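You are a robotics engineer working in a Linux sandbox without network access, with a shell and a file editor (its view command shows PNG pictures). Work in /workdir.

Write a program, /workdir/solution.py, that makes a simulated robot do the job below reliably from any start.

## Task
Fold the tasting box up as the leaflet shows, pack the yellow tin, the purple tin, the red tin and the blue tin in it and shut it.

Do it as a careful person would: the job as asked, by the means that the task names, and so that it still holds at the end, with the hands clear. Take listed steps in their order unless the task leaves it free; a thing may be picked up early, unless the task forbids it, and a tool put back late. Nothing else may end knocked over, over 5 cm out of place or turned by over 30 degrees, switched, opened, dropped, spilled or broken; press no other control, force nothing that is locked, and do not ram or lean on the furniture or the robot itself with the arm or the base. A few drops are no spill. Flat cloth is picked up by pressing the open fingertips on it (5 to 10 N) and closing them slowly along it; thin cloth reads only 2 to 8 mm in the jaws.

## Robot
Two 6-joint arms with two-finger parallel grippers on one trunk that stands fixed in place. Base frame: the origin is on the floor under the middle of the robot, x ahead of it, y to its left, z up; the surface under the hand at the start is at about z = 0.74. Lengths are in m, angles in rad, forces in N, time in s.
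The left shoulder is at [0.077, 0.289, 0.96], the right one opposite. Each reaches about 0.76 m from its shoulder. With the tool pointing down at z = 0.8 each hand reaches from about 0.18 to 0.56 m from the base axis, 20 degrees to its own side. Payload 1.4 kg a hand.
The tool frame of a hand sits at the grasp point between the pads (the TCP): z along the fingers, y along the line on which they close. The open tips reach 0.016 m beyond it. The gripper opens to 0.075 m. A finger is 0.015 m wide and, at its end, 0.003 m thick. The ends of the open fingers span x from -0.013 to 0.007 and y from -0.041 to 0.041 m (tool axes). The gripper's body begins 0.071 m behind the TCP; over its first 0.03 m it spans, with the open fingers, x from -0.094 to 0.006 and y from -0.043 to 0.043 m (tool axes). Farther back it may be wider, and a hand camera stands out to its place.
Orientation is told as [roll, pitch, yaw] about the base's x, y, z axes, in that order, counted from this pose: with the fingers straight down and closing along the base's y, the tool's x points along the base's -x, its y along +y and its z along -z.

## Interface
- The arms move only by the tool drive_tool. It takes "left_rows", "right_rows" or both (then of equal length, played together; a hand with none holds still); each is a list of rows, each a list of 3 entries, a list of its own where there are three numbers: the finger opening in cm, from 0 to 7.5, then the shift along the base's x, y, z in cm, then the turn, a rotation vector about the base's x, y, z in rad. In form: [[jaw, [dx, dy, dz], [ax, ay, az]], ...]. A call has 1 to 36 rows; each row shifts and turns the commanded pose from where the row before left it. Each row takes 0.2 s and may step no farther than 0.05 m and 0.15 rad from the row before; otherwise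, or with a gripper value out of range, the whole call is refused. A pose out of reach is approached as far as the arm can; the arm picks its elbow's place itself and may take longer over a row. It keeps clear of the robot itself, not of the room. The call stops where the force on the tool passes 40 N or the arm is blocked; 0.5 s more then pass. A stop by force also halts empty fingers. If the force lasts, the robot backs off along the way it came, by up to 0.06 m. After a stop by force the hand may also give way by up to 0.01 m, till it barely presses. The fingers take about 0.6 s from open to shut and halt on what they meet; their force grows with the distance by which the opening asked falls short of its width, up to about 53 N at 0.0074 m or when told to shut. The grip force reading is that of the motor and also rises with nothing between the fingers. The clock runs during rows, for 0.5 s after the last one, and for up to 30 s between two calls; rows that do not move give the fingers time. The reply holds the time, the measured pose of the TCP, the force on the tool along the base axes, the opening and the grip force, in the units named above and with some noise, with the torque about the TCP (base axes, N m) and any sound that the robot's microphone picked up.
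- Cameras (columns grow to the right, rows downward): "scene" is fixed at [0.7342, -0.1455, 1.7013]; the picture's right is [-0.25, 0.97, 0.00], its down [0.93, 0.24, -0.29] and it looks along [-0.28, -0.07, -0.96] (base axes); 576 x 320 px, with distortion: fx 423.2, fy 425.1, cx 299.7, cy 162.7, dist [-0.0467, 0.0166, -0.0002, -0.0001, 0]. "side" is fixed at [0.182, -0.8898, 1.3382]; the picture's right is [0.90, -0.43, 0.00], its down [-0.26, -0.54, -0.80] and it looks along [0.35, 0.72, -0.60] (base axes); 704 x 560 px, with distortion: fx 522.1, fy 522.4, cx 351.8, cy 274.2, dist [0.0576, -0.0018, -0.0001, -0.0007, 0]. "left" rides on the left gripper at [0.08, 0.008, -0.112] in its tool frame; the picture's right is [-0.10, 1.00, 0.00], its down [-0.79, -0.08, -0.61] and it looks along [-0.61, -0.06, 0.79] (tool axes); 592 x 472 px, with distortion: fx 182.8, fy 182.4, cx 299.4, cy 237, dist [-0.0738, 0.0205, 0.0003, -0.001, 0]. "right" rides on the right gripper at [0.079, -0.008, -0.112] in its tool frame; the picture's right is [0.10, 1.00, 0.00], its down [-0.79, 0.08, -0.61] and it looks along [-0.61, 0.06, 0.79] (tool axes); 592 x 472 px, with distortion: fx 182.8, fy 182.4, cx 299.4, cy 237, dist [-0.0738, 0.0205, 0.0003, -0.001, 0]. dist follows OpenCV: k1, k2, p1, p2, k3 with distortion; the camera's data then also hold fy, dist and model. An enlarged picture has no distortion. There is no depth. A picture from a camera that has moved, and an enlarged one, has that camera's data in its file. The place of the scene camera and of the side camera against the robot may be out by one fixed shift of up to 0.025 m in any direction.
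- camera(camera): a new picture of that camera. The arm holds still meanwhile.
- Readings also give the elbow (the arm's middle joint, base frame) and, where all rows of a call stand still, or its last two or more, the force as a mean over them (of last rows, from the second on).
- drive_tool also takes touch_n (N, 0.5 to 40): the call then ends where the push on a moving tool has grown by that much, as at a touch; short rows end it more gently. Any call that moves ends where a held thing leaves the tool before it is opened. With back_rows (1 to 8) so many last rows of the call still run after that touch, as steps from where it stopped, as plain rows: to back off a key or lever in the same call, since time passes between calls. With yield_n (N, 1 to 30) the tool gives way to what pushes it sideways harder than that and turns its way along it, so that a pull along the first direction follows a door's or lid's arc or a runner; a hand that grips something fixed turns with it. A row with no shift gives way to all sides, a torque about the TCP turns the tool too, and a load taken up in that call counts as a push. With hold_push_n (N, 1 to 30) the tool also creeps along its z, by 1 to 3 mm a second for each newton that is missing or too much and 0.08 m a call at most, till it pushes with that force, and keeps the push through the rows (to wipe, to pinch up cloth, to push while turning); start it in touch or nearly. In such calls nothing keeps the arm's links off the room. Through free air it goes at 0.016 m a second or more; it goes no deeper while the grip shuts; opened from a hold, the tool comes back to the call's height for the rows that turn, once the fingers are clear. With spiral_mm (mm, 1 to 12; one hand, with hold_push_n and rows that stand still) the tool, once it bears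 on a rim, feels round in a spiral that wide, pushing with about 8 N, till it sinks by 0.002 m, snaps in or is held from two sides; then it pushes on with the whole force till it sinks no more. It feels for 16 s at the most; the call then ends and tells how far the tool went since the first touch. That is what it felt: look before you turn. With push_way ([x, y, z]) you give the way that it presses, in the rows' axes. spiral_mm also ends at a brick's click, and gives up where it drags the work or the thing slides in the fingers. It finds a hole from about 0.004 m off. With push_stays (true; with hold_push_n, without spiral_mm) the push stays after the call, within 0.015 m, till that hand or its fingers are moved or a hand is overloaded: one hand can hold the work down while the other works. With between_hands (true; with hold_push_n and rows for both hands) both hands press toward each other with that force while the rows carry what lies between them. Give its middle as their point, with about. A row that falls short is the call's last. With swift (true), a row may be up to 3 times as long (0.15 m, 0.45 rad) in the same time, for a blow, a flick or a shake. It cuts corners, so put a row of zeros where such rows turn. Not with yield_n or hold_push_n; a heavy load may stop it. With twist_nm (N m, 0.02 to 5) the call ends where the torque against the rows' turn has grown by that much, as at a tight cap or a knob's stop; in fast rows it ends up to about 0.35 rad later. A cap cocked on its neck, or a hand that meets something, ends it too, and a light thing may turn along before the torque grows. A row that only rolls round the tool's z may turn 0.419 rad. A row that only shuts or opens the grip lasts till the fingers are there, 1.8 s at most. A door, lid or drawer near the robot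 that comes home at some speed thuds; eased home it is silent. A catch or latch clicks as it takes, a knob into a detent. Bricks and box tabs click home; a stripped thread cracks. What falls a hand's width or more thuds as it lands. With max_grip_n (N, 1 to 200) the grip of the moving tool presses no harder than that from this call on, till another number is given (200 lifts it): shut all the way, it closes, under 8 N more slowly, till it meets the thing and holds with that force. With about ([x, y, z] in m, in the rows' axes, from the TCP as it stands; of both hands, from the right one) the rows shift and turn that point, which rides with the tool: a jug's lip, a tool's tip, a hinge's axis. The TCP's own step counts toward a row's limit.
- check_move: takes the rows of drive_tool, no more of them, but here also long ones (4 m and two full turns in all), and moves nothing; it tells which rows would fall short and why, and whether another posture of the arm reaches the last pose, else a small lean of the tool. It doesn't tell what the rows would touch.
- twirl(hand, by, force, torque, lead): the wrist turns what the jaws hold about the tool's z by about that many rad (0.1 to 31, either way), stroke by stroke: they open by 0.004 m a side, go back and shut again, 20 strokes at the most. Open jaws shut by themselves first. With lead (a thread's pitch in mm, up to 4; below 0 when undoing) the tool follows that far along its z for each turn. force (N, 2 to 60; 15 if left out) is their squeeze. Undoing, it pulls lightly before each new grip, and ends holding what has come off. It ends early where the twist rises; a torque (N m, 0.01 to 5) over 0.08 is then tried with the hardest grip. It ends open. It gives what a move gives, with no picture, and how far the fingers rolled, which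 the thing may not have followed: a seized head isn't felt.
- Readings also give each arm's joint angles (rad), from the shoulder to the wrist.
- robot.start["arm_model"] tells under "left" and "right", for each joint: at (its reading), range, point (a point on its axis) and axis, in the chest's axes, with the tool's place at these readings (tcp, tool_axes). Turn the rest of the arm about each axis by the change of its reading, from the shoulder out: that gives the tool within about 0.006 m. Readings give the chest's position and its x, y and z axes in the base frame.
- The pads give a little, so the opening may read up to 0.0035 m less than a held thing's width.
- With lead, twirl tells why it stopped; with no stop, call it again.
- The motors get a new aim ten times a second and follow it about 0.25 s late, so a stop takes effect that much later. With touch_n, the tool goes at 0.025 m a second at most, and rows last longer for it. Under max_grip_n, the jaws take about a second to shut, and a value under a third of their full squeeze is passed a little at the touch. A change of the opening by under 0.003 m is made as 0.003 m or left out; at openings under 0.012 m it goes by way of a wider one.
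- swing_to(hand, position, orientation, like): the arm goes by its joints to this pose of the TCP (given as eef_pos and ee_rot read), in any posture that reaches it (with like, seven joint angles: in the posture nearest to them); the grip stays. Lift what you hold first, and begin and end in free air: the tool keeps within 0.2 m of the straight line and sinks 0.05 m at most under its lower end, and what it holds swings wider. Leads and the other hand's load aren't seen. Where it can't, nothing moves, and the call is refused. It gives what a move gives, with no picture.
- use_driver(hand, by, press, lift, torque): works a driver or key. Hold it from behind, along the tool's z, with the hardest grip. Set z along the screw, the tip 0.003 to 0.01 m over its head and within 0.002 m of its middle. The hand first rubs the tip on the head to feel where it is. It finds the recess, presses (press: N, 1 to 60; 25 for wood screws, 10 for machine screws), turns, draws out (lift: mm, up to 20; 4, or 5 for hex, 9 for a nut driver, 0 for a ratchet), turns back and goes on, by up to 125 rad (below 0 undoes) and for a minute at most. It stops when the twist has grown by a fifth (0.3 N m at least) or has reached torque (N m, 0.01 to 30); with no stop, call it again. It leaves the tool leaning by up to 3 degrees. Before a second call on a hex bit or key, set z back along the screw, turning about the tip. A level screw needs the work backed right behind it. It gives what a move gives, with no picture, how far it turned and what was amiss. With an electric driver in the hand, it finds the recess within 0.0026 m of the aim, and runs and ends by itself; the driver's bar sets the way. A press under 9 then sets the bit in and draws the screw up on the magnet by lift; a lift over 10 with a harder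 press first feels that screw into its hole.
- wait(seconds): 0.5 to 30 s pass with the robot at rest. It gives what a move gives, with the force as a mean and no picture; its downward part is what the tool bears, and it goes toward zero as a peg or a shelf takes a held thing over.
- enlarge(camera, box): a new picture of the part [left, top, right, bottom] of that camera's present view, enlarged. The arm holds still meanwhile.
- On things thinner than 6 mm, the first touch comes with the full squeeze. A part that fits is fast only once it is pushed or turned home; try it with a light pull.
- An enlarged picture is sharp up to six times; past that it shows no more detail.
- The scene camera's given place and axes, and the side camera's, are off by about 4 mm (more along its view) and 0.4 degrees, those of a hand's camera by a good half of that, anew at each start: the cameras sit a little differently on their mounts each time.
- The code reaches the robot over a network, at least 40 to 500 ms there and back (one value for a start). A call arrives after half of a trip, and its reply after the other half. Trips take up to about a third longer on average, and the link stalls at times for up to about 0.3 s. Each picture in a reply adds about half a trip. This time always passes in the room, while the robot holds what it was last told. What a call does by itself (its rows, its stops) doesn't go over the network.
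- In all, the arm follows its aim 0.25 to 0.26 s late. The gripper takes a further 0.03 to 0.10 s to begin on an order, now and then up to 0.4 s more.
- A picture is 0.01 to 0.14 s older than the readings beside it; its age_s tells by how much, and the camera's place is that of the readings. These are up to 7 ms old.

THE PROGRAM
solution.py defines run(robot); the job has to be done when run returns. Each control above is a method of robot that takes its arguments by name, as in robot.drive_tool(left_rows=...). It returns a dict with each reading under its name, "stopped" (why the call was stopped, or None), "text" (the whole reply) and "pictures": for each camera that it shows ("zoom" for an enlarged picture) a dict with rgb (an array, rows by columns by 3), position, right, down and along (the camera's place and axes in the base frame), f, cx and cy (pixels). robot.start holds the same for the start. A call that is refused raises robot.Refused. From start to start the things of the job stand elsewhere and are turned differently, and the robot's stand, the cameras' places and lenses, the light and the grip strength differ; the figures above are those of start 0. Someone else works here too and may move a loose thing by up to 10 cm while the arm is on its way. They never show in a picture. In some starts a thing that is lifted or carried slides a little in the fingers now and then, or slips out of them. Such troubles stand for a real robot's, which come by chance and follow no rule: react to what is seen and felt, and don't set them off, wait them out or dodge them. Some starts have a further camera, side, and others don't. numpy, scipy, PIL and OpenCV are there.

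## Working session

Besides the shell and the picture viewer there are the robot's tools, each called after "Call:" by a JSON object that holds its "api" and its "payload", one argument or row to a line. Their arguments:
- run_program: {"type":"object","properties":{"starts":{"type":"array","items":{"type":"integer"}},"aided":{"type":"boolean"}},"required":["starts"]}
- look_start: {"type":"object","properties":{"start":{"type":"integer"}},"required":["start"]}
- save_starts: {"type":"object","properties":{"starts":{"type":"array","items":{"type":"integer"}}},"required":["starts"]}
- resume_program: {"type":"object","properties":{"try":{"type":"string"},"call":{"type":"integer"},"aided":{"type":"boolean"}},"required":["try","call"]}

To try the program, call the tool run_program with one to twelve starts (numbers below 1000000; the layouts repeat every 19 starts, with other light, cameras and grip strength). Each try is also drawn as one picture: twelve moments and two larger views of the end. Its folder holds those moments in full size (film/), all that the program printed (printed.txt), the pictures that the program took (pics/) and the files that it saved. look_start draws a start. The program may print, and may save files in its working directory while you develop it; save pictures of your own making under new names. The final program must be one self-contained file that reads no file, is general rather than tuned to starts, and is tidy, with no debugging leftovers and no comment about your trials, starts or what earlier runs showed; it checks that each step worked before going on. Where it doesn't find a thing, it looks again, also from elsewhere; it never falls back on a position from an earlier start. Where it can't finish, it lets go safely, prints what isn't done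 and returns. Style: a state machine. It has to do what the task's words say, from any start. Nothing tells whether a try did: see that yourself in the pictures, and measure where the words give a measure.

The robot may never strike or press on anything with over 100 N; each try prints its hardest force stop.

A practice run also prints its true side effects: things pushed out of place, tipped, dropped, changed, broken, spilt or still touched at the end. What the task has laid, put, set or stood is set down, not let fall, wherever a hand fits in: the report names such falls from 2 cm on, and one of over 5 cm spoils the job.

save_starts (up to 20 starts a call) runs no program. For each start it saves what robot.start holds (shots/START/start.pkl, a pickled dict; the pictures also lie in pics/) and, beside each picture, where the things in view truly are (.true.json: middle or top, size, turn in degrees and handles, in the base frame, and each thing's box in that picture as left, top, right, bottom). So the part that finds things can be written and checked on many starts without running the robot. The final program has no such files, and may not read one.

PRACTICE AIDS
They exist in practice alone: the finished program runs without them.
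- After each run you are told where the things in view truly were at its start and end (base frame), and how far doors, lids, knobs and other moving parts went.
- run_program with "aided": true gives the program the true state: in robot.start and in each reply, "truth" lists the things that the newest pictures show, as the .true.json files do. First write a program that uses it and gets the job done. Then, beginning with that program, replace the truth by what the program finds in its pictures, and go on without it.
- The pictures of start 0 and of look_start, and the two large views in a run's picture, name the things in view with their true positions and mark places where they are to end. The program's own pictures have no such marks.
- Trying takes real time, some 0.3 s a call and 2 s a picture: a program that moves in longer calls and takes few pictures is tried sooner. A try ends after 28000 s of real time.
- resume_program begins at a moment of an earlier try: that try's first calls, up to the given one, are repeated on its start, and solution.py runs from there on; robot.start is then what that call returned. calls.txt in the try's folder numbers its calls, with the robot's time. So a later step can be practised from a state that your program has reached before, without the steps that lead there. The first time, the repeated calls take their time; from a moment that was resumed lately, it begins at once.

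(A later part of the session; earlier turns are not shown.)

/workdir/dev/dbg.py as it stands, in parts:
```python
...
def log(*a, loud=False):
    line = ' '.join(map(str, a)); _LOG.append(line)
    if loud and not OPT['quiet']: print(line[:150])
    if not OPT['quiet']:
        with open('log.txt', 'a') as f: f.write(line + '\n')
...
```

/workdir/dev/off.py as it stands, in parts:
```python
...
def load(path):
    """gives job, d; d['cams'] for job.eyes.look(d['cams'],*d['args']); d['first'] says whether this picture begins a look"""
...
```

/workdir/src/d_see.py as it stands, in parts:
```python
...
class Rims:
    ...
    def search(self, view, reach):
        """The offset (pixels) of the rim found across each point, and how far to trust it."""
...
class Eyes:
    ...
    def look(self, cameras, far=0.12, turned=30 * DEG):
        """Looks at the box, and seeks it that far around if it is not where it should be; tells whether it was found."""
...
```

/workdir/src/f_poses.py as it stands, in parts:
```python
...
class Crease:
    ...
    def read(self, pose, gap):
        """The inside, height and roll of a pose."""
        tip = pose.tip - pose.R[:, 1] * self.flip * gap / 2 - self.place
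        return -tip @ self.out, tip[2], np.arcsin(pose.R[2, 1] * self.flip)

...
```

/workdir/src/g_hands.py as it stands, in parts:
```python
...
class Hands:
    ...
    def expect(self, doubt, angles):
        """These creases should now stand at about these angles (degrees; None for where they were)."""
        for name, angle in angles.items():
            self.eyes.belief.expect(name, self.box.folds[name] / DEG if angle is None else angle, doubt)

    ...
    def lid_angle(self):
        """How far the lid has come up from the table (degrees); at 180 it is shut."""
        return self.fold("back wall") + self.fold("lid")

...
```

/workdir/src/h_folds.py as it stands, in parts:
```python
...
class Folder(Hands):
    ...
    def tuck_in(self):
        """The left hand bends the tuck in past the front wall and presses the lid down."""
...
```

```bash
cd /workdir && cat dev/v2.py; cat dev/off.py; cat dev/ed.py; ls; ls runs 2>/dev/null | tail -30; cat dev/b.py
```

```text
# overlay: green = fitted rims, red = rims with true folds.  args RUN_START:look[:panel:half]
exec(open('/workdir/dev/off.py').read())
ims=[]
for a in sys.argv[1:]:
    if ':' not in a: exec(a); continue
    r,n,*f=a.split(':'); r=r.replace('_','_start'); job,d=load('/workdir/runs/%s/look%03d.pkl'%(r,int(n)))
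    e=job.eyes; e.look(d['cams'],*d['args']); th=d['th']
    print(a,'q%.2f'%e.share,' '.join('%s=%.0f'%(_short(k),job.fold(k)) for k in LID))
    for cam,v in zip(d['cams'],e.seen):
        rgb=d['P'][cam]['rgb']
        im=cv2.resize(np.clip(rgb[...,::-1]*(110/np.median(rgb)),0,255).astype(np.uint8),None,fx=4,fy=4,interpolation=cv2.INTER_CUBIC)
        tb=job.box.folded({k:t['now']*DEG for k,t in th.items() if k in NAMES})
        for b,c in ((tb,(0,0,255)),(job.box,(0,255,0))):
            for p in Rims(v,b,NAMES).pixels: cv2.circle(im,tuple(np.round(p*4+1.5).astype(int)),3,c,-1)
        name=[k for k in NAMES if _short(k)==f[0]][0] if f else 'base'; P=v.project(job.box.point(name,*(PANEL[name].corners.mean(0)/MM)))*4
        h=int(f[1]) if len(f)>1 else 400
        if cam=='zoom': h=640
        im=cv2.resize(cv2.getRectSubPix(im,(2*h,2*h),(float(P[0]),float(P[1]))),(560,560),interpolation=cv2.INTER_AREA); cv2.putText(im,a,(5,18),0,0.6,(255,255,255),2); ims.append(im)
while len(ims)%2: ims.append(ims[0]*0)
cv2.imwrite('/tmp/m.png',np.vstack([np.hstack(ims[i:i+2]) for i in range(0,len(ims),2)]))
# offline replay of saved looks
import sys,glob,os,pickle,time
exec(''.join(open(f).read() for f in sorted(glob.glob('/workdir/src/*.py')))+open('/workdir/dev/dbg.py').read())
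OPT['quiet']=True; Eyes.look=_look; Eyes.spot_tins=_spot
def load(path):
    """gives job, d; d['cams'] for job.eyes.look(d['cams'],*d['args']); d['first'] says whether this picture begins a look"""
    d=pickle.load(open(path,'rb')); job=J[0]=thaw(d['job'],None); n=int(path[-7:-4]); g=d.get('group'); P={}; T=[]
    d['first']=bool(g and g[0]==n); d['cams'],d['args']=g[1:] if d['first'] else ([d['cam']],())
    for i,c in enumerate(d['cams']):
        e=pickle.load(open(path[:-7]+'%03d.pkl'%(n+i),'rb')); P[c]=dict(e['picture'],rgb=cv2.imdecode(e['picture']['rgb'],1)); T+=e['truth'] or []
    job.eyes.picture=lambda cam:P[cam]; d['arm']=getattr(job.body,d['cam'],None); d['th']=_names(T); d['rgb']=P[d['cam']]['rgb']; d['P']=P
    b=job.eyes.belief
    if not hasattr(b,'unchecked'): b.unchecked={n for n in NAMES if b.doubt(n)>1.6*DEG}; job.eyes.table=job.__dict__['table']; job.eyes.overview=None; d['first']=True
    return job,d
import os
os.chdir('/workdir')
A,B,D,E,F,G,H,I=['src/'+f for f in 'a_arm.py b_model.py d_see.py e_room.py f_poses.py g_hands.py h_folds.py i_job.py'.split()]
def sub(f,a,b,n=1):
    s=open(f).read(); assert s.count(a)>=1,('missing',f,a[:80]); assert n==0 or s.count(a)==n,(s.count(a),f,a[:80]); open(f,'w').write(s.replace(a,b))
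def between(f,a,b,new):
    """replaces from the start of a up to the start of b"""
    s=open(f).read(); assert s.count(a)==1,(s.count(a),f,a[:80]); i=s.index(a); j=s.index(b,i+1) if b else len(s); open(f,'w').write(s[:i]+new+s[j:])
dev
klog.pkl
log.pkl
pics
runs
shots
solution.py
src
start0
066_start6
066_start8
066_start9
067_start1
068_start1
069_start2
070_start38
070_start39
070_start40
070_start41
070_start42
070_start43
070_start44
070_start45
070_start46
070_start47
071_start40
072_start38
073_start44
073_start48
073_start49
073_start50
073_start51
073_start52
073_start53
073_start54
073_start55
073_start56
073_start59
073_start60
#!/usr/bin/env python3
# b.py [final] [fix=True] [until=state] [probe=a,b] [tries=n] [resume=RUN:state[_k]] [with=file]
import sys,glob,re,base64,os
os.chdir('/workdir')
src=''.join(open(f).read() for f in sorted(glob.glob('src/*.py'))); A=dict((a.split('=')+[''])[:2] for a in sys.argv[1:])
if 'final' in A:
    open('solution.py','w').write(''.join(l for l in src.splitlines(True) if '# DEV' not in l)); sys.exit()
if 'with' in A: src+=open(A.pop('with')).read()
src+=open('dev/dbg.py').read(); opt={}
for k,v in A.items():
    if k=='resume':
        run,name=v.split(':'); d=glob.glob(f'runs/{run}*')[0]; name,n=(name[:-2],int(name[-1])) if name[-1].isdigit() else (name,0)
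        opt[k]=base64.b64encode(open(f'{d}/save_{name}_{n}.bin','rb').read())
        t=[float(m) for m in re.findall(r'== %s t([\d.]+)'%name,open(d+'/log.txt').read())][n]; print(d,t)
        for l in open(d+'/calls.txt'):
            m=re.findall(r'\d+\.\d+',l)
            if m and -0.3<float(m[0])-t<4: print(l[:70].rstrip())
    else: opt[k]=v.split(',') if k in('probe','want','cams') else v if k=='until' else eval(v)
open('solution.py','w').write(src+'OPT.update(%r)\n'%opt)
```

```bash
cd /workdir && for d in runs/073_start* runs/070_start*; do echo $d $(ls $d/look*.pkl | tail -4 | xargs -n1 basename | tr '\n' ' '); done; tail -25 runs/073_start59/log.txt | cut -c1-220; cat dev/dbg.py | head -120
```

```text
runs/073_start44 look118.pkl look119.pkl look120.pkl look121.pkl
runs/073_start48 look113.pkl look114.pkl look115.pkl look116.pkl
runs/073_start49 look105.pkl look106.pkl look107.pkl look108.pkl
runs/073_start50 look115.pkl look116.pkl look117.pkl look118.pkl
runs/073_start51 look107.pkl look108.pkl look109.pkl look110.pkl
runs/073_start52 look111.pkl look112.pkl look113.pkl look114.pkl
runs/073_start53 look126.pkl look127.pkl look128.pkl look129.pkl
runs/073_start54 look121.pkl look122.pkl look123.pkl look124.pkl
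runs/073_start55 look109.pkl look110.pkl look111.pkl look112.pkl
runs/073_start56 look124.pkl look125.pkl look126.pkl look127.pkl
runs/073_start59 look142.pkl look143.pkl look144.pkl look145.pkl
runs/073_start60 look116.pkl look117.pkl look118.pkl look119.pkl
runs/070_start38 look105.pkl look106.pkl look107.pkl look108.pkl
runs/070_start39 look107.pkl look108.pkl look109.pkl look110.pkl
runs/070_start40 look085.pkl look086.pkl look087.pkl look088.pkl
runs/070_start41 look115.pkl look116.pkl look117.pkl look118.pkl
runs/070_start42 look133.pkl look134.pkl look135.pkl look136.pkl
runs/070_start43 look107.pkl look108.pkl look109.pkl look110.pkl
runs/070_start44 look074.pkl look075.pkl look076.pkl look077.pkl
runs/070_start45 look122.pkl look123.pkl look124.pkl look125.pkl
runs/070_start46 look127.pkl look128.pkl look129.pkl look130.pkl
runs/070_start47 look114.pkl look115.pkl look116.pkl look117.pkl
1076 bring_lid_over L g0.0/37 at 54,0,50 P -6,0,-25 F 4,-0,24 off -9,0,8 R g69.9/0 at -99,1,66 P 0,-0,0 F -1,-1,1 off 0,1,1
1077 bring_lid_over L g0.0/36 at 54,0,50 P -7,0,-25 F 6,-0,24 off -9,0,8 R g69.9/0 at -91,3,68 P 2,-0,0 F 1,0,-1 off 1,3,-1
1078 bring_lid_over L g0.0/37 at 53,0,49 P -9,0,-25 F 6,1,24 off -10,0,7 R g69.9/0 at -78,3,75 P 4,-0,0 F -0,0,-1 off 5,3,5
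1080 bring_lid_over L g0.0/37 at 53,0,49 P -11,0,-25 F 9,-2,25 off -10,0,7 R g70.1/0 at -62,1,73 P 6,-0,-0 F -3,0,-3 off 7,1,3
1082 bring_lid_over L g0.0/37 at 53,0,49 P -12,0,-25 F 10,-1,23 off -10,0,7 R g70.3/2 at -54,2,67 P 7,-0,-1 F -4,-1,-2 off 5,2,1
1083 bring_lid_over L g0.0/36 at 53,0,50 P -12,0,-25 F 9,-2,23 off -10,0,8 R g70.5/2 at -49,3,61 P 7,-0,-2 F -7,2,0 off 6,3,1
1085 bring_lid_over L g0.0/37 at 53,0,50 P -4,0,-25 F 3,-1,24 off -10,0,8 R g69.9/0 at -58,4,53 P 2,-0,-2 F 1,1,0 off 0,4,-7
== tuck_in t1084.8
1088 tuck_in L g59.5/0 at 132,0,103 P 0,0,0 F 0,-1,-1 off -1,0,-3
  look142 zl q0.75 0.402 0.078 79 err 4 1 -0 bw=87~1/88 l=76~2/95 t=110~2/84 rbe=85~1/89 lbe=85~1/89 lw=111~10/89
1094 tuck_in L g32.6/0 at 49,-1,84 P 0,0,0 F 1,2,0 off 0,-1,3
1096 tuck_in L g44.6/0 at 47,1,89 P -2,0,-2 F -0,-3,-0 off -7,1,-6 R g69.9/0 at -59,3,54 P 2,-0,-2 F 1,-0,1 off 1,3,-7
1098 tuck_in L g40.6/0 at 38,1,92 P -3,0,-2 F -0,-3,-1 off -14,1,-1 R g69.9/0 at -53,1,57 P 3,-0,-2 F -0,1,-0 off 7,1,-3
1100 tuck_in L g35.6/0 at 34,3,92 P -4,0,-3 F -1,-1,1 off -15,3,0 R g69.9/0 at -50,1,61 P 4,-0,-2 F -0,0,-1 off 9,0,0
1102 tuck_in L g30.6/0 at 29,5,91 P -5,0,-3 F -0,-0,0 off -16,5,-0 R g70.1/0 at -49,1,61 P 5,-0,-2 F -1,0,0 off 11,0,1
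1104 tuck_in L g30.6/0 at 32,6,80 P -5,0,-3 F 0,2,-0 off -17,6,0 R g70.1/0 at -49,1,61 P 5,-0,-2 F -0,0,-0 off 11,0,1
1105 tuck_in L g30.6/0 at 33,6,77 P -5,0,-2 F 0,-2,-1 off -17,6,2 R g70.1/0 at -49,1,62 P 5,-0,-2 F -1,0,-1 off 11,0,1
1107 tuck_in L g33.5/0 at 36,4,70 P -5,0,-2 F -0,0,0 off -16,4,4 R g70.1/0 at -49,0,62 P 4,-0,-2 F -0,1,-0 off 10,-0,1
1114 tuck_in L g41.5/0 at 57,-0,51 P 0,0,-12 F 0,-0,10 off -6,-0,-5 R g69.9/0 at -59,2,56 P 1,-0,-2 F -1,0,-0 off 1,1,-4
1117 tuck_in R g69.9/0 at -83,2,146 P 0,0,0 F 0,-0,-1 off 0,1,-6
1119 tuck_in L g41.6/0 at 57,0,141 P 0,0,0 F 1,1,-2 off -2,0,-4
1122 rest<shut R g75.0/0 at -522,-0,164 P 0,0,0 F 0,2,-0 off 6,-1,-0
  look144 zl q0.82 0.404 0.082 79 err 5 -1 1 bw=87~1/? l=94~1/95 t=85~2/84 lw=112~10/89
1129 rest<shut L g74.6/0 at 187,175,165 P 0,0,0 F 0,-3,1 off -0,1,1
END DONE t1129 real 1644 cpu 137 looks 145


# ---- development helpers
import pickle, sys, io, base64, time, zlib, traceback
np.set_printoptions(precision=3, suppress=True, linewidth=170)
OPT = dict(fix=False, until=None, probe=(), resume=None, quiet=False, tries=None)
J = [None]; _LOG = []
def log(*a, loud=False):
    line = ' '.join(map(str, a)); _LOG.append(line)
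    if loud and not OPT['quiet']: print(line[:150])
    if not OPT['quiet']:
        with open('log.txt', 'a') as f: f.write(line + '\n')
def _where():
    f = sys._getframe(1); names = []
    while f:
        n = f.f_code.co_name
        if n[0] not in '_<' and n not in ('go', 'send', 'queue', 'to', 'follow', 'swing', 'by', 'stay', 'rise', 'look', 'view', 'see', 'drive_tool', 'clamp'): names.append(n)
        f = f.f_back
    return '<'.join(names[:2]) if names[0] in ('land', 'travel', 'lift_off', 'hover', 'rest', 'fold_flap', 'step') else names[0]
def _short(k): return ''.join(w[0] for w in k.split())
def _names(T): return {t['name'].replace('tasting box ', '').replace('lid wing', 'wing').replace('lid flap', 'tuck'): t for t in T or []}
def probe(tag='', want=None):
    job = J[0]; th = {}; want = want or OPT.get('want') or ()
    for cam in OPT.get('cams') or ('scene', 'right', 'left'):
        th.update(_names(job.body.robot.camera(camera=cam).get('truth')))
        if all(w in map(_short, th) for w in want): break
    t = th.get('tasting box'); a = {_short(k): t_['now'] for k, t_ in th.items() if 'now' in t_}
    extra = ''
    if all(k in a for k in ('fw', 'wt', 'iw')) and 'iw' in want:
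        f, w, i = np.cumsum([a['fw'], a['wt'], a['iw']]) * DEG; extra = 'tab u %.2f z %.2f' % (81.5 + 50 * np.cos(f) + 7 * np.cos(w) + 50.8 * np.cos(i), 1.5 + 50 * np.sin(f) + 7 * np.sin(w) + 50.8 * np.sin(i))
    log('      true', tag, ' '.join('%s=%.1f' % (k, v) for k, v in a.items() if (k in want if want else abs(v) > 0.6)), extra, t and '%s tilt %.0f' % (t['centre'][:2], t['tilt']))
_go = Body.go
def _loud_go(self, carrying=False, **options):
    moving = [a for a in self.arms if a.steps]; where = _where()
    try:
        _go(self, carrying, **options)
    finally:
        b = J[0].box; A = np.array([b.u, b.v, Z]); f = lambda v: ','.join('%.0f' % x for x in v)
        log('%4.0f %s' % (self.reading['t'], where), *['%s g%.1f/%.0f at %s P %s F %s off %s' % (a.name[0].upper(), a.gap / MM, a.grip, f(A @ (a.now.tip - b.centre) / MM), f(A @ a.push), f(A @ a.force), f(A @ (a.now.tip - a.aim.tip) / MM)) for a in moving])
    if where.split('<')[-1] in OPT['probe']: probe()
Body.go = _loud_go
_send = Body.send
def _loud_send(self, *a):
    out = _send(self, *a); r = self.reading
    odd = [l[:110] for l in r['text'].split('\n') if l and not l.startswith(('left_', 'right_', 't:', 'chest', 'left joints', 'right joints', 'truth'))]
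    if odd: log('   * t%.0f' % r['t'], *odd[:2])
    if r['stopped']:
        m = re.search(r'row (\d+)', r['stopped']); k = out[min(int(m[1]), len(out)) - 1] if m else out[-1]
        for arm, tr in a[0].items(): log('     stop', arm.name[0], 'cmd-read', (tr[k][0].p - arm.read.p) * 1000, turn_of(tr[k][0].R @ arm.read.R.T), 'F', arm.force, 'gap', arm.gap, arm.grip)
    elif OPT.get('drift'):
        for arm in a[0]:
            if not arm.push.any(): log('     drift', arm.name[0], (arm.read.p - arm.sent.p) * 1000, turn_of(arm.read.R @ arm.sent.R.T))
    return out
Body.send = _loud_send
_regain = Arm.regain
def _loud_regain(self):
    a = (self.read.p - self.sent.p) * 1000; _regain(self); log('   regain', self.name[0], a, (self.read.p - self.sent.p) * 1000, turn_of(self.read.R @ self.sent.R.T), self.astray, 't%.0f' % self.body.reading['t'])
Arm.regain = _loud_regain
Arm.astray = Arm.afloat = False
_queue = Arm.queue; _warned = [np.zeros(3), 0]
def _loud_queue(self, aim, jaw, push, point):
    _queue(self, aim, jaw, push, point)
    out = np.linalg.norm(self.command.p - self.loaded(aim, push, point).p)
    if np.linalg.norm(aim.tip - _warned[0]) < 0.015 and out < _warned[1] + 0.003: return
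    o = self.body.other(self); A = self.balls(aim, max(jaw, min(self.gap, 0.02))); job = J[0]
    g = dict(joint=self.margin(aim) / 10, trunk=0.003 - np.linalg.norm(self.command.p - self.loaded(aim, push, point).p), self=gap_between(A[:HAND], A[-5:]) - 0.036, other=gap_between(A, o.balls(o.aim, o.jaw)) - 0.008,
             leaflet=job.table.gap(A).min() - 0.004 if job.table else 1, tins=1 if _where() in ('pick', 'carry') else gap_to_tins(A, job.tins.values()) - 0.002)
    bad = {k: round(float(v) * 1000) for k, v in g.items() if v < 0}
    if bad: _warned[:] = aim.tip, out; log('!!', _where(), self.name[0], aim.tip, bad)
Arm.queue = _loud_queue
class _P(pickle.Pickler):
    def persistent_id(self, o):
        if isinstance(o, type) and globals().get(o.__name__) is o: return o.__name__
        if o is J[0].body.robot: return 'robot'
        if isinstance(o, View): return 'view'
        if isinstance(o, State): return 'State.' + o.name
        if isinstance(o, dict) and 'rgb' in o: return 'view'
def freeze(job):
    f = io.BytesIO(); _P(f).dump(job); return zlib.compress(f.getvalue())
def thaw(blob, robot):
    class U(pickle.Unpickler):
        def persistent_load(self, n): return robot if n == 'robot' else None if n == 'view' else State[n[6:]] if n.startswith('State.') else globals()[n]
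    return U(io.BytesIO(zlib.decompress(blob))).load()
_pic = Eyes.picture
class _Spy:
    def __init__(self, robot): self.r = robot
    def __getattr__(self, n):
        def call(**k):
            r = getattr(self.r, n)(**k); _TRUTH[:] = r.get('truth') or []; return r
        return call
_TRUTH = []; _GROUP = [None, []]
def _picture(self, camera):
    if camera == 'zoom' and not self.overview: self.view('scene')
    robot = self.body.robot; blob = freeze(J[0]); self.body.robot = _Spy(robot)
    try: out = _pic(self, camera)
    finally: self.body.robot = robot
    self.count = getattr(self, 'count', 0) + 1; self.truth = list(_TRUTH); _GROUP[1] += self.truth
    p = dict(out); p['rgb'] = cv2.imencode('.png', p['rgb'])[1]
    pickle.dump(dict(cam=camera, picture=p, truth=self.truth, job=blob, where=_where(), group=_GROUP[0]), open('look%03d.pkl' % self.count, 'wb'))
    return out
Eyes.picture = _picture
def _report(self, arm, loose):
    b = self.box; th = _names(_GROUP[1]); t = th.get('tasting box')
    log('  look%d %s q%.2f' % (self.count - len(arm) + 1, ''.join(c[0] for c in arm), self.share), '%.3f %.3f %.0f' % (*b.centre[:2], b.yaw / DEG), 'err %.0f %.0f %.0f%s' % (*((b.centre - t['centre'])[:2] * 1000), wrap(b.yaw - (t['yaw'] - 90) * DEG) / DEG, ' tilt %.0f' % t['tilt'] if t['tilt'] else '') if t else '',
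        ' '.join('%s=%.0f~%.0f/%s' % (_short(k), b.folds[k] / DEG, self.belief.doubt(k) / DEG, '%.0f' % th[k]['now'] if k in th else '?') for k in b.folds if k != 'base' and (k in loose or k in th and abs(th[k]['now'] - b.folds[k] / DEG) > 4)))
_look = Eyes.look
def _loud_look(self, cameras, *a, **k):
    loose = [n for n in NAMES if self.belief.doubt(n) > 4.5 * DEG or n in self.belief.unchecked and self.belief.doubt(n) > 0.6 * DEG]
    if 'zoom' in cameras and not self.overview: self.view('scene')
    _GROUP[:] = (getattr(self, 'count', 0) + 1, list(cameras), a), []
    ok = _look(self, cameras, *a, **k); _report(self, cameras, loose); _GROUP[0] = None
    if OPT['fix']:
        for n, t in _names(_GROUP[1]).items():
            if 'now' in t and n in NAMES and abs(t['now'] - self.box.folds[n] / DEG) > 4: self.belief.expect(n, t['now'], 1.5)
    return ok
Eyes.look = _loud_look
_spot = Eyes.spot_tins
def _loud_spot(self, view, colours, *a):
    out = _spot(self, view, colours, *a); T = [t for t in self.truth or [] if t['name'] == 'tin']
    def near(p):
```

```bash
cd /workdir && cat > dev/sh.py <<'EOF'
# shut check offline: the final look and the look before tuck_in (lid open), with several priors
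exec(open('/workdir/dev/off.py').read())
from multiprocessing import Pool
def one(a):
    r,n,kind=a; out=[]
    for bw,lid,tk in ((2,4,2),(0.7,1,2),(0.7,2,2),(1,5,2)):
        job,d=load('%s/look%03d.pkl'%(r,n))
        job.expect(bw,{'back wall':88}); job.expect(lid,{'lid':94.5}); job.expect(tk,{'tuck':85})
        job.eyes.look(d['cams'],*d['args']); out.append('%.0f(%.2f)'%(job.lid_angle(),job.eyes.share))
    th=d['th']; t=sum(th[k]['now'] for k in ('back wall','lid')) if all(k in th for k in('back wall','lid')) else -1
    return '%s %d %s true %.0f: %s'%(r[-11:],n,kind,t,' '.join(out))
jobs=[]
for r in sorted(glob.glob('/workdir/runs/07[03]_start*')):
    L=open(r+'/log.txt').read()
    if 'END DONE' not in L: continue
    last=[int(x) for x in re.findall(r'  look(\d+) ',L)][-1]; jobs.append((r,last,'shut'))
    m=re.search(r'== tuck_in.*?  look(\d+) ',L,re.S); jobs.append((r,int(m[1]),'open'))
with Pool(8) as p:
    for l in sorted(p.map(one,jobs),key=lambda l:l.split()[2]): print(l)
EOF
nproc; time python3 dev/sh.py
```

```text
2
070_start38 105 open true 152: 153(0.83) 153(0.86) 164(0.69) 153(0.83)
070_start39 107 open true 154: 154(0.81) 154(0.81) 154(0.80) 154(0.81)
070_start41 115 open true 156: 154(0.75) 154(0.76) 154(0.76) 154(0.76)
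070_start42 133 open true 152: 152(0.92) 151(0.88) 152(0.92) 152(0.92)
070_start43 107 open true 155: 155(0.88) 155(0.86) 155(0.86) 155(0.87)
070_start45 122 open true 154: 154(0.81) 154(0.83) 154(0.81) 154(0.81)
070_start46 127 open true 153: 156(0.79) 155(0.81) 156(0.79) 156(0.80)
070_start47 114 open true 157: 155(0.84) 155(0.83) 155(0.83) 155(0.83)
073_start44 118 open true 153: 153(0.88) 153(0.89) 153(0.89) 153(0.89)
073_start48 113 open true 149: 148(0.77) 148(0.73) 148(0.73) 148(0.77)
073_start49 105 open true 156: 155(0.93) 155(0.93) 155(0.93) 155(0.92)
073_start50 115 open true 157: 156(0.94) 157(0.93) 157(0.94) 156(0.82)
073_start51 107 open true 154: 158(0.74) 158(0.73) 158(0.73) 161(0.75)
073_start52 111 open true 150: 151(0.82) 151(0.81) 151(0.81) 151(0.82)
073_start53 126 open true 156: 155(0.84) 155(0.84) 155(0.84) 155(0.84)
073_start54 121 open true 154: 154(0.89) 154(0.89) 154(0.88) 154(0.89)
073_start55 109 open true 156: 156(0.92) 155(0.90) 155(0.91) 156(0.92)
073_start56 124 open true 155: 154(0.91) 154(0.91) 154(0.89) 154(0.89)
073_start59 124 open true 150: 149(0.82) 150(0.82) 150(0.82) 150(0.82)
073_start60 116 open true 155: 155(0.80) 161(0.76) 161(0.76) 155(0.80)
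070_start38 107 shut true -1: 182(0.81) 182(0.81) 182(0.82) 181(0.82)
070_start39 109 shut true -1: 180(0.87) 171(0.78) 181(0.86) 180(0.85)
070_start41 117 shut true -1: 180(0.79) 182(0.82) 181(0.82) 181(0.81)
070_start42 135 shut true -1: 181(0.88) 182(0.89) 182(0.89) 181(0.87)
070_start43 109 shut true -1: 182(0.90) 182(0.89) 182(0.89) 182(0.90)
070_start45 124 shut true -1: 178(0.83) 182(0.78) 178(0.83) 178(0.83)
070_start46 129 shut true -1: 182(0.89) 176(0.85) 176(0.85) 182(0.88)
070_start47 116 shut true -1: 177(0.92) 182(0.93) 181(0.92) 177(0.92)
073_start44 120 shut true -1: 178(0.87) 182(0.86) 181(0.86) 181(0.87)
073_start48 115 shut true -1: 177(0.85) 182(0.88) 180(0.85) 177(0.86)
073_start49 107 shut true -1: 182(0.90) 182(0.90) 181(0.89) 178(0.86)
073_start50 117 shut true -1: 178(0.89) 182(0.86) 182(0.85) 177(0.89)
073_start51 109 shut true -1: 177(0.83) 182(0.83) 181(0.82) 176(0.84)
073_start52 113 shut true -1: 178(0.81) 182(0.75) 181(0.79) 178(0.80)
073_start53 128 shut true -1: 178(0.89) 181(0.87) 178(0.89) 178(0.89)
073_start54 123 shut true -1: 177(0.88) 182(0.87) 182(0.87) 177(0.88)
073_start55 111 shut true -1: 182(0.92) 182(0.92) 182(0.92) 182(0.92)
073_start56 126 shut true -1: 184(0.92) 182(0.90) 181(0.89) 185(0.92)
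073_start59 144 shut true -1: 181(0.82) 182(0.82) 182(0.82) 181(0.82)
073_start60 118 shut true -1: 181(0.78) 182(0.77) 181(0.77) 177(0.78)
real	4m31.211s
user	8m33.563s
sys	0m8.485s
```

```bash
cd /workdir && cat src/f_poses.py; cat dev/tb.py; python3 dev/tb.py 073
```

```text
# ---------------------------------------------------------------- poses of the hands

LEVEL = -2.5 * DEG
FLAPS = {"right side": (0, 81.5, 50, 1), "left side": (0, -81.5, 50, -1), "inner wall": (138.5, 10, 48, 1),
         "tuck": (-284.5, 0, 42.8, -1)}
PUSHING_GAP = 0.055


def crease_moment(angle):
    """N m that a crease as wide as the box needs to bend to this angle for the first time."""
    return 0.35 * min(angle, 7 * DEG + 0.42 * angle)


def leaning(box, arm, lean):
    """Axes of a hand that closes along the box and leans toward its own end of it by lean (degrees)."""
    return tool_axes(box.u, -np.cos(lean * DEG) * Z - np.sin(lean * DEG) * arm.side * box.u)


def fingertips(box, arm, place, lean):
    """The pose of such a hand with the middle of its tips at a place (mm) of the box."""
    return Pose.of_tip(box.at(*place), leaning(box, arm, lean))


def astride(box, inner, lean, gap):
    """The pose of the left hand over the front wall, open by gap, with its inner fingertip at (u, z); all in mm."""
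    R = tool_axes(box.u, -np.cos(lean * DEG) * Z - np.sin(lean * DEG) * box.u)
    return Pose.of_tip(box.at(inner[0], 0, inner[1]) + R[:, 1] * gap * MM / 2, R)


class Crease:
    """A crease that lies on the table, as a hand straddles it: one finger inside it, the other beyond its flap."""

    def __init__(self, box, name):
        u, v, length, self.flip = FLAPS[name]
        self.box, self.place, self.length = box, box.at(u, v), length * MM
        self.out = PANEL[name].out[0] * box.u + PANEL[name].out[1] * box.v

    def pose(self, inside, height, roll, gap):
        """The inner fingertip stands inside the crease by inside; roll lifts the outer finger."""
        R = turn(roll * np.cross(self.out, Z)) @ tool_axes(self.flip * self.out)
        return Pose.of_tip(self.place - inside * self.out + height * Z + R[:, 1] * self.flip * gap / 2, R)

    def read(self, pose, gap):
        """The inside, height and roll of a pose."""
        tip = pose.tip - pose.R[:, 1] * self.flip * gap / 2 - self.place
        return -tip @ self.out, tip[2], np.arcsin(pose.R[2, 1] * self.flip)

    def finger(self, gap, share=1.0):
        """The inner fingertip in tool axes, or a point that share of the way from the middle to it."""
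        return np.array([0, -self.flip * share * gap / 2, TIP])

    def pushing(self, inside, over):
        """The pose of the right hand with its outer fingertip that far inside a side's crease and over its middle."""
        R = tool_axes(self.flip * self.out, np.sin(25 * DEG) * self.box.u - np.cos(25 * DEG) * Z)
        outer = self.place - 0.015 * self.box.u - inside * self.out + (over + CARD / 2) * Z
        return Pose.of_tip(outer - R[:, 1] * self.flip * PUSHING_GAP / 2, R)

    def reached(self, pose):
        """The inside and over of such a pose."""
        tip = pose.p + pose.R @ self.finger(PUSHING_GAP, -1) - self.place
        return np.array([-tip @ self.out, tip[2] - CARD / 2])

    @staticmethod
    def angle(place):
        """The flap's angle when its outer face goes through a point (inside, over); 0 if that is too near the crease to tell."""
        radius = np.hypot(*place)
        return np.arctan2(place[1], -place[0]) % (2 * np.pi) + CARD / 2 / radius if radius > 0.02 else 0.0

    @staticmethod
    def face(radius, angle):
        """The inside and over of a point on the flap's outer face."""
        return np.array([-radius * np.cos(angle) - CARD / 2 * np.sin(angle), radius * np.sin(angle) - CARD / 2 * np.cos(angle)])


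def upheld(box, name):
    """The box as it is to stand while a flap is bent: an ear's side leans out a little, so that the ear clears the base."""
    side = PANEL[name].parent
    return box if name in WINGS else box.folded({side: min(86 * DEG, box.folds[side] + 3 * DEG)})


def on_flap(box, name, flip, lean):
    """The pose of a hand that pinches an ear or a wing by its rim; it leans toward the flap's end by lean."""
    panel = PANEL[name]
    up, (F, t) = PANEL[panel.parent].out, box.frames()[name]
    out, high = (0.030, 0.028) if name in WINGS else (0.033 - 0.018 * np.tan(lean), 0.007)
    return Pose.of_tip(F @ (panel.crease + out * panel.out + high * up) + t, F @ tool_axes(flip * Z, -up - np.tan(lean) * panel.out))


def flap_hold(box, name, angle, flip, lean):
    return on_flap(upheld(box, name).folded({name: angle}), name, flip, lean)


def flap_start(box, name, first, flip, lean):
    """The open hand round a flap as it stands, turned ahead to the angle first."""
    return Pose.of_tip(on_flap(box, name, flip, lean).tip, flap_hold(box, name, first, flip, lean).R)


def flap_jaw(ahead):
    return 0.05 + 0.02 * np.sin(ahead)


def tuck_hold(box):
    """The pose of the right hand as it pinches the tuck from the side."""
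    (F, t), panel = box.frames()["tuck"], PANEL["tuck"]
    return Pose.of_tip(F @ (panel.crease + 0.018 * panel.out) + t, F @ tool_axes(Z, -panel.out - Y))


def corner_hold(box, opened, tuck):
    """The left hand astride the tuck's crease, a fingertip on either face, when the lid is open by opened; and its gap."""
    box = box.folded({"lid": np.pi - box.folds["back wall"] - opened, "tuck": tuck})
    upper, lower = box.point("lid", -258.5, 0, 0), box.point("tuck", -310.5, 0, 0)
    closing = unit(lower - upper)
    return Pose.of_tip((upper + lower) / 2, tool_axes(closing, np.cross(box.v, closing))), np.linalg.norm(lower - upper)


def tin_hold(arm, place, yaw, lean):
    """The pose of a hand round a tin; yaw counts from the arm's plane, and the hand leans back toward the arm."""
    ahead = heading(np.arctan2(*(place - arm.root)[1::-1]) + yaw)
    R = tool_axes(np.cross(Z, ahead), np.sin(lean) * ahead - np.cos(lean) * Z)
    return Pose.of_tip(place + 0.02 * Z + 0.009 * R[:, 2], R)


def gap_to_tins(balls, places):
    least = np.inf
    for place in places:
        beside = np.maximum(np.linalg.norm(balls[:, :2] - place[:2], axis=1) - TIN_RADIUS, 0)
        least = min(least, (np.hypot(beside, np.maximum(balls[:, 2] - place[2] - TIN_HEIGHT, 0)) - balls[:, 3]).min())
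    return least


# ---------------------------------------------------------------- where the box has to lie

STAGES = ("right side", "left side", "back ears", "front ears", "front wall")
WORK, LID_WORK = (0.355, -0.07, 86 * DEG), (0.385, 0.08, 82 * DEG)
HOLDS = {"right side": ((27, 0, 3), 42), "left side": ((27, 45, 3), 42), "back ears": ((55, 40, 3), 35),
         "front ears": ((-32, 15, 3), 20), "front wall": ((-30, 15, 3), 20)}


def stage_poses(body, box, stage):
    """What a stage asks of the arms: (arm, gap, ways), where any one way, a list of poses, will do."""
    left, right = body.arms
    if stage == "lid":
        tuck, raised = Crease(box, "tuck"), box.folded({"back wall": 15 * DEG, "lid": 38 * DEG, "tuck": 15 * DEG})
        under = [fingertips(box, right, (u, 0, z), lean) for u, z, lean in ((-342, 0, 42), (-342, 65, 40), (-148, 0, 58))]
        bent = box.folded({"back wall": 4 * DEG, "lid": 27 * DEG, "tuck": 104 * DEG})
        needs = [(right, OPEN, [[tuck.pose(0.019, CARD, roll, OPEN) for roll in (LEVEL, 38 * DEG)]]), (right, 0, [under]),
                 (right, 0.01, [[tuck_hold(raised), tuck_hold(bent)]]), (left, 0, [[astride(box, (63, 39), 0, 30)]])]
        return needs + [(right, 0.04, [[flap_hold(raised, name, angle * DEG, flip, lean * DEG) for angle in (first, 80, 150)]
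                                       for first, lean in ((0, 12), (30, 12), (30, 0)) for flip in (1, -1)]) for name in WINGS]
    worker, holder = (left, right) if stage.startswith("front") else (right, left)
    needs = [(holder, 0, [[fingertips(box, holder, *HOLDS[stage])]])]
    if stage.endswith("side"):
        crease = Crease(box, stage)
        return needs + [(right, OPEN, [[crease.pose(0.019, CARD, roll, OPEN) for roll in (LEVEL, 23 * DEG)]]),
                        (right, PUSHING_GAP, [[crease.pushing(-0.06, 0), crease.pushing(-0.06, 0.05), crease.pushing(0.03, 0.015)]])]
    if stage.endswith("ears"):
        for hand in ("left", "right"):
            name = "%s %s" % (hand, stage[:-1])
            needs.append((worker, 0.02, [[flap_hold(box, name, angle * DEG, flip, lean * DEG) for angle in (15, 80, 147)]
                                         for flip in (1, -1) for lean in (0, 15)]))
        return needs
    sweep = [astride(box, *step) for step in (((198, 1), 36, 0), ((150, 36), 48, 0), ((66, 89), 55, 50), ((52, 23), 0, 36))]
    inner = [Crease(box, "inner wall").pose(0.021, CARD, roll, OPEN) for roll in (LEVEL, 38 * DEG)]
    return needs + [(left, 0.03, [sweep]), (right, OPEN, [inner])]


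def stage_ease(body, table, box, stage):
    """How well the box lies for a stage: within reach, borne by the table and clear of the leaflet; ample from 1 on."""
    raised = {"right side": (), "left side": STAGES[:1], "lid": STAGES[:2] + FRONT}.get(stage, STAGES[:2])
    box = Box(*box.centre[:2], box.yaw, dict.fromkeys(raised, 90 * DEG))
    borne = table.margin(box.at(0, 62 if stage == "right side" else 42)) / 0.02
    least = min(1.3, borne, table.gap(np.pad(box.rims(), ((0, 0), (0, 1)))).min() / 0.012)
    for arm, gap, ways in stage_poses(body, box, stage):
        best = -np.inf
        for way in ways:
            if best < least:
                best = max(best, min(min(arm.ease(pose, gap), table.gap(arm.balls(pose, gap)).min() / 0.012) for pose in way))
        least = min(least, best)
    return least


def plan_berths(body, table):
    """For each stage the place of the box; it stays where it is from stage to stage as far as that serves."""
    boxes = [Box(x, y, yaw * DEG) for x in np.arange(0.315, 0.39, 0.01) for y in np.arange(-0.115, -0.03, 0.015)
             for yaw in (82, 86, 90, 94)]
    merits = np.array([[stage_ease(body, table, box, stage) for box in boxes] for stage in STAGES])
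    places = np.array([[*box.centre[:2], 0.2 * box.yaw] for box in boxes])
    apart = np.linalg.norm(places[:, None] - places, axis=2)
    costs = (1.3 - merits) ** 2 + 2 * np.linalg.norm(places - np.multiply(WORK, [1, 1, 0.2]), axis=1)
    moves = 0.7 * (apart > 0) + 3 * apart
    for index in range(len(STAGES) - 2, -1, -1):
        costs[index] += (costs[index + 1] + moves).min(axis=1)
    chosen, berths = costs[0].argmin(), {}
    for stage, cost in zip(STAGES, costs):
        chosen = (cost + moves[chosen]).argmin()
        berths[stage] = (*boxes[chosen].centre[:2], boxes[chosen].yaw)
    places = [(x, y, yaw * DEG) for x in np.arange(0.355, 0.41, 0.0125) for y in (0.05, 0.075, 0.1, 0.125) for yaw in (78, 82, 86)]
    berths["lid"] = max(places, key=lambda place: min(0.8, stage_ease(body, table, Box(*place), "lid"))
                        - 4 * np.linalg.norm(np.subtract(place, LID_WORK) * [1, 1, 0.2]))
    return berths
import sys,glob,re
for f in sorted(sum((glob.glob('runs/%s_start*/log.txt'%r) for r in sys.argv[1:]),[])):
    L=open(f).read().split('\n'); out=[]; on=False; last=''
    for l in L:
        if l.startswith('== seat_tabs'): on=True; out.append('|'); k=0
        if not on: continue
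        m=re.match(r' *\d+ (\S+) L g([\d.]+)/(\d+) at (-?\d+),(-?\d+),(-?\d+) P (-?\d+),(-?\d+),(-?\d+)',l)
        if 'heard' in l: out.append('C%d'%l.count('click'))
        if m and m[1]=='seat_tabs':
            if m[7]=='0' and float(m[2])<21.5 and k==0: out.append('%s/%s@%s'%(m[2],m[3],m[6]))
            elif m[7]!='0': k=1; out.append(m[7])
        if m and m[1]=='press_wall_top' and m[9]=='-23': out.append('T')
        if 'lift_off<front_wall' in l: on=False
    print(f[5:-8],' '.join(out)[:170])
073_start44 | 17.5/0@19 9.1/13@19 8 13 17 20 22 C2 24 T
073_start48 | 21.0/2@16 16.4/8@17 13.3/8@17 8.7/26@17 8 13 17 20 22 C2 24 T
073_start49 | 21.0/28@22 21.0/10@22 19.6/18@22 18.2/30@22 17.4/39@22 17.1/37@22 | 19.9/6@10 17.1/6@10 8.7/30@10 8 13 17 20 C2 22 T
073_start50 | 19.2/15@17 18.4/11@17 10.4/16@18 8.8/30@17 8 13 17 20 C2 22 T
073_start51 | 19.9/22@20 19.3/9@20 15.7/18@20 8.7/26@20 8 13 17 20 C2 22 T
073_start52 | 21.1/2@22 18.0/9@22 17.5/10@22 15.6/18@22 8.7/27@22 8 13 17 20 C2 22 T
073_start53 | 21.0/2@19 17.4/8@19 15.1/9@19 8.7/21@19 8 13 17 20 C2 22 T
073_start54 | 21.0/4@23 20.2/24@24 19.9/11@23 19.3/21@23 18.9/28@23 18.3/32@23 17.2/42@23 | 17.6/8@12 17.4/7@13 8.6/37@12 8 13 17 20 C2 22 T
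073_start55 | 20.2/6@19 18.6/17@19 18.2/15@19 15.7/19@19 8.6/26@19 8 13 17 20 C2 22 T
073_start56 | 21.1/1@20 16.0/18@20 15.6/11@20 8.8/22@20 8 C2 13 T
073_start59 | 20.9/11@19 19.0/19@19 18.7/8@19 16.6/18@19 8.7/29@19 8 13 17 20 22 C2 24 T
073_start60 | 19.8/16@17 19.7/9@17 9.9/15@17 8.6/29@18 8 13 17 20 C2 22 T
```

```bash
cd /workdir && awk '/== roll_front/,/lift_off<front_wall/' runs/073_start49/log.txt | cut -c1-150 | head -70; echo; awk '/== roll_front/,/lift_off<front_wall/' runs/073_start48/log.txt | cut -c1-150 | head -20
```

```text
(no output)
```

```bash
cd /workdir && grep -n -A22 'straddle_front' runs/073_start49/log.txt | cut -c1-150 | head -40; python3 dev/tb.py 070 066
```

```text
066_start1 | 17.6/9@18 8.6/21@18 8 13 17 20 C2 22 T
066_start14 | 8.9/26@23 8 13 17 20 22 10 C2 T
066_start16 | 12.9/8@21 8.9/22@21 8 13 17 20 22 10 C2 T
066_start17 | 19.3/10@22 16.6/18@21 8.8/28@22 C2 8 T
066_start2 | 17.5/8@17 8.9/19@17 8 13 17 20 C2 22 T
066_start3 | 19.4/9@18 8.7/20@18 8 13 17 20 C2 22 T
066_start5 | 9.0/21@15 8 13 17 20 C2 22 T
066_start6 | 18.1/8@18 12.4/15@18 8.6/27@18 8 13 17 20 22 C2 10 T
066_start8 | 18.1/12@20 16.3/18@20 8.9/30@20 8 13 17 20 C2 22 T
066_start9 | 13.2/10@20 8.9/28@20 8 C2 13 T
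070_start38 | 8.8/18@22 8 13 17 20 22 10 C2 T
070_start39 | 18.6/10@21 17.3/20@21 8.9/26@22 8 C2 13 T
070_start40 | 17.8/8@18 11.0/15@18 8 13 17 20 22 10 T T T | | 0.0/28@22
070_start41 | 9.2/6@18 8 13 17 20 C2 22 T
070_start42 | 13.3/8@18 8.9/21@18 8 13 C2 17 T
070_start43 | 8.7/32@19 8 13 17 20 22 C2 10 T
070_start44 | 12.5/8@31 8.7/19@30 8 13 17 20 22 10 T T T | 8.7/20@14 8 13 17 20 22 10 T T T | 8.7/22@15 8 13 17 20 22 10 T T T | 9.5/8@16 8 13 17 20 22 10 T T T
070_start45 | 18.1/9@22 15.0/18@22 8.7/30@23 8 13 17 20 C2 22 T
070_start46 | 12.9/8@17 8.5/33@17 8 13 17 20 C2 22 T
070_start47 | 21.3/12@21 19.9/18@22 19.2/27@22 17.1/33@22 | 14.3/7@13 8.8/23@14 8 13 17 20 C2 22 T
```

```bash
cd /workdir && grep -n '^== ' runs/073_start49/log.txt | head -30; n=$(grep -n '== roll_front' runs/073_start49/log.txt | head -1 | cut -d: -f1); sed -n "$n,$((n+52))p" runs/073_start49/log.txt | cut -c1-140
```

```text
1:== survey t0.0 cpu 0
14:== right_side t5.8 cpu 19
74:== left_side t145.0 cpu 24
91:== back_ears t180.4 cpu 27
113:== front_ears t252.6 cpu 31
142:== front_wall t345.1 cpu 39
162:== seat_tabs t395.6
181:== front_wall t426.7 cpu 48
190:== seat_tabs t456.2
211:== pack t491.9 cpu 57
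252:== lid t585.2 cpu 65
270:== raise_lid t623.1
277:== wings t647.6 cpu 68
278:== fold_wing t647.6
286:== fold_wing t674.4
294:== tuck t702.3 cpu 77
296:== fold_tuck t710.5
304:== shut t734.5 cpu 80
305:== raise_back t734.5
317:== bring_lid_over t758.0
326:== tuck_in t770.1sed: -e expression #1, char 1: unknown command: ','
```

```bash
cd /workdir && sed -n '150,210p' runs/073_start49/log.txt | cut -c1-170; grep -A10 -B2 '== seat_tabs' runs/073_start48/log.txt | cut -c1-140
```

```text
 367 roll_edge R g45.9/8 at 156,8,18 P 0,0,-26 F 6,2,22 off 11,-2,-2
 370 lift_flap R g74.8/0 at 154,9,59 P 0,0,0 F -4,3,-0 off -1,-1,1
 373 lift_flap R g74.8/0 at 44,10,79 P 0,0,0 F 0,-1,-0 off -1,-0,-3
  look53 zr q0.75 0.365 -0.086 88 err -1 -2 -1 iw=13~3/10 ls=87~0/92
 376 hold_down R g0.0/38 at -31,15,91 P 0,0,0 F 1,-2,0 off -1,-0,-2
 378 hold_down R g0.0/39 at -31,14,13 P 0,0,0 F 0,0,2 off -1,-1,1
 380 land<hold_down R g0.0/38 at -32,15,2 P 0,0,-25 F 1,1,24 off -2,-0,-1
 383 roll_front L g0.0/38 at 192,3,61 P 0,0,0 F 0,4,0 off 2,3,1 R g0.0/38 at -32,15,2 P 0,0,-25 F 1,0,25 off -1,-0,-1
  look55 zl q0.83 0.365 -0.088 88 err -1 -4 -1 ls=87~0/92
 385 roll_front L g0.0/37 at 198,2,15 P 0,0,0 F 0,3,2 off -2,2,3
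 386 land<roll_front L g0.0/38 at 199,2,2 P 0,0,-2 F -0,1,4 off 1,2,1
 396 roll_front L g35.8/0 at 64,1,24 P 0,0,-6 F -0,1,4 off -6,1,1
== seat_tabs t395.6
 397 seat_tabs L g26.0/2 at 69,1,22 P 0,0,-3 F 1,2,3 off -3,1,4
 399 seat_tabs L g21.8/9 at 71,1,22 P 0,0,0 F 2,2,1 off -2,1,6
 400 seat_tabs L g21.0/28 at 71,1,22 P 0,0,2 F 1,2,0 off -4,1,7
 403 seat_tabs L g21.0/10 at 71,0,22 P 0,0,0 F -1,-1,2 off -6,0,7
 405 seat_tabs L g19.6/18 at 72,0,22 P 0,0,0 F 1,1,4 off -5,0,7
 408 seat_tabs L g18.2/30 at 72,2,22 P 0,0,0 F 3,3,3 off -5,2,7
 410 seat_tabs L g17.4/39 at 72,1,22 P 0,0,0 F 2,1,2 off -5,1,7
 412 seat_tabs L g17.1/37 at 72,1,22 P 0,0,0 F 2,0,3 off -5,1,7
 414 seat_tabs L g22.1/1 at 73,1,22 P 0,0,0 F -3,-3,1 off -10,1,7
 415 seat_tabs L g22.1/0 at 79,3,64 P 0,0,0 F 2,3,-0 off -0,3,-6
 418 lift_off<front_wall R g0.0/38 at -38,17,77 P 0,0,0 F -0,-2,-1 off -1,2,-5
TROUBLE front_wall t418 ['front_wall']: the tabs did not click home
 419 let_go R g12.0/0 at -38,16,76 P 0,0,0 F 1,1,-1 off -1,-1,-1
 421 rest<let_go R g75.0/0 at -353,54,160 P 0,0,0 F 0,-0,-1 off 1,1,-4
 424 let_go L g33.9/0 at 78,3,120 P 0,0,0 F -4,-5,0 off -0,1,-4
 427 rest<let_go L g75.0/0 at 384,108,165 P 0,0,0 F -0,-2,0 off -1,1,1
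  look57 s q0.95 0.365 -0.088 88 err -1 -2 -0 fw=52~5/52 wt=49~7/55 iw=56~7/48
  look58 zlr q0.90 0.366 -0.091 88 err -0 -5 -0 fw=51~5/52 wt=52~5/55 iw=51~5/48
== front_wall t426.7 cpu 48
 435 hold_down R g0.0/41 at -30,14,94 P 0,0,0 F 1,-1,1 off -0,-1,1
 437 hold_down R g0.0/41 at -30,13,12 P 0,0,0 F -0,-1,-0 off -0,-2,0
 439 land<hold_down R g0.0/41 at -30,14,3 P 0,0,-25 F 1,0,26 off -0,-1,0
 441 roll_front L g0.0/41 at 191,3,61 P 0,0,0 F 1,2,0 off 1,3,1 R g0.0/41 at -30,14,3 P 0,0,-25 F 1,1,24 off -0,-0,0
  look61 zl q0.89 0.366 -0.092 88 err -0 -5 -0 fw=51~2/52 wt=52~3/55 iw=51~3/48
 445 roll_front L g0.0/41 at 197,2,14 P 0,0,0 F -0,-0,1 off -3,2,2
 447 land<roll_front L g0.0/41 at 198,2,2 P 0,0,-2 F 1,2,4 off 0,2,1
 456 roll_front L g35.6/1 at 70,2,11 P 0,0,-6 F 0,2,1 off -0,2,-12
== seat_tabs t456.2
 458 seat_tabs L g25.8/2 at 73,1,10 P 0,0,-3 F -3,-3,0 off 1,1,-8
 459 seat_tabs L g19.9/6 at 76,2,10 P 0,0,0 F 1,1,-2 off 3,2,-6
 461 seat_tabs L g17.1/6 at 77,3,10 P 0,0,2 F 2,2,-0 off 3,3,-5
 463 seat_tabs L g8.7/30 at 80,1,10 P 0,0,0 F -1,-1,-1 off 3,1,-5
 465 seat_tabs L g21.8/0 at 83,0,16 P 0,0,0 F 1,1,-0 off -1,0,1
 467 seat_tabs L g22.4/4 at 87,-1,15 P 8,0,-4 F -9,-2,4 off 3,-1,0 R g0.0/41 at -30,16,3 P -5,-0,-25 F 5,-1,25 off -1,1,-0
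 469 seat_tabs L g23.0/5 at 87,-2,15 P 13,0,-6 F -14,-2,6 off 3,-2,-0 R g0.0/41 at -30,16,3 P -8,-0,-25 F 8,-1,26 off -1,1,-0
 472 seat_tabs L g23.2/8 at 88,-1,13 P 17,0,-8 F -17,-2,7 off 5,-1,-2 R g0.0/40 at -31,17,2 P -10,-0,-25 F 10,2,25 off -1,2,-1
 474 seat_tabs L g23.5/9 at 89,-1,12 P 20,0,-9 F -19,-0,6 off 5,-1,-3 R g0.0/41 at -30,16,3 P -12,-0,-25 F 12,0,28 off -1,2,-0
   * t476 heard: click, click
 476 seat_tabs L g23.8/10 at 88,-2,12 P 22,0,-10 F -22,-1,8 off 4,-2,-3 R g0.0/40 at -30,17,3 P -13,-0,-25 F 15,-1,25 off -1,2,-0
 478 seat_tabs L g21.8/0 at 84,1,13 P 0,0,0 F -0,-0,-0 off 0,1,-2 R g0.0/40 at -29,14,3 P 0,0,-25 F 1,0,25 off -0,-1,0
 480 seat_tabs L g21.8/0 at 79,2,64 P 0,0,0 F 1,1,-0 off -0,2,-6
 482 press_wall_top L g0.0/41 at 74,-0,64 P 0,0,0 F 0,-1,1 off -1,-0,4
 483 land<press_wall_top L g0.0/41 at 74,-0,48 P 0,0,-4 F -4,-4,0 off -1,-0,-6
 486 press_wall_top L g0.0/41 at 65,-1,13 P 0,0,-23 F -6,-1,8 off -10,-1,-41
 488 press_wall_top L g0.0/40 at 75,2,69 P 0,0,0 F 2,2,0 off -0,2,-5
 490 lift_off<front_wall R g0.0/40 at -37,16,79 P 0,0,0 F 0,1,-1 off -0,1,-3
 492 hover<front_wall L g75.0/0 at 129,2,115 P 0,0,0 F -3,-3,-0 off -1,2,-3
  look63 zl q0.91 0.366 -0.088 88 err 0 -2 0 wt=95~1/80 iw=85~1/99 rs=100~1/90
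 476 land<roll_front L g0.0/38 at 200,-1,2 P 0,0,-2 F 1,1,4 off 2,-1,1
 486 roll_front L g36.1/2 at 67,-1,16 P 0,0,-6 F 0,1,1 off -3,-1,-7
== seat_tabs t485.8
 488 seat_tabs L g26.3/1 at 71,-1,15 P 0,0,-3 F -1,-1,2 off -1,-1,-3
   * t489 stopped in row 3 (left hand): the held thing left the tool; the commanded pose is now the measured one
     stop l cmd-read [-0.973  0.392 -3.797] [ 0.014 -0.01  -0.006] F [-0.4  1.  -0.8] gap 0.021 1.6
 491 seat_tabs L g21.0/2 at 73,-0,16 P 0,0,0 F 2,2,0 off 0,-0,0
 492 seat_tabs L g16.4/8 at 74,-0,17 P 0,0,2 F -1,-4,-4 off -0,-0,2
 495 seat_tabs L g13.3/8 at 76,-1,17 P 0,0,0 F 0,-2,1 off -1,-1,2
 497 seat_tabs L g8.7/26 at 78,-0,17 P 0,0,0 F 0,0,-0 off 1,-0,2
 499 seat_tabs L g21.8/0 at 83,-1,17 P 0,0,0 F -2,-2,-1 off -1,-1,2
 501 seat_tabs L g22.4/3 at 85,-3,16 P 8,-0,-4 F -7,-1,4 off 1,-3,1 R g0.0/34 at -31,17,1 P -5,0,-25 F 4,0,30 off -2,3,-2
 504 seat_tabs L g23.0/6 at 86,-4,15 P 13,-0,-6 F -11,0,4 off 2,-4,-0 R g0.0/34 at -31,18,-0 P -8,0,-25 F 9,2,29 off -3,4,-3
```

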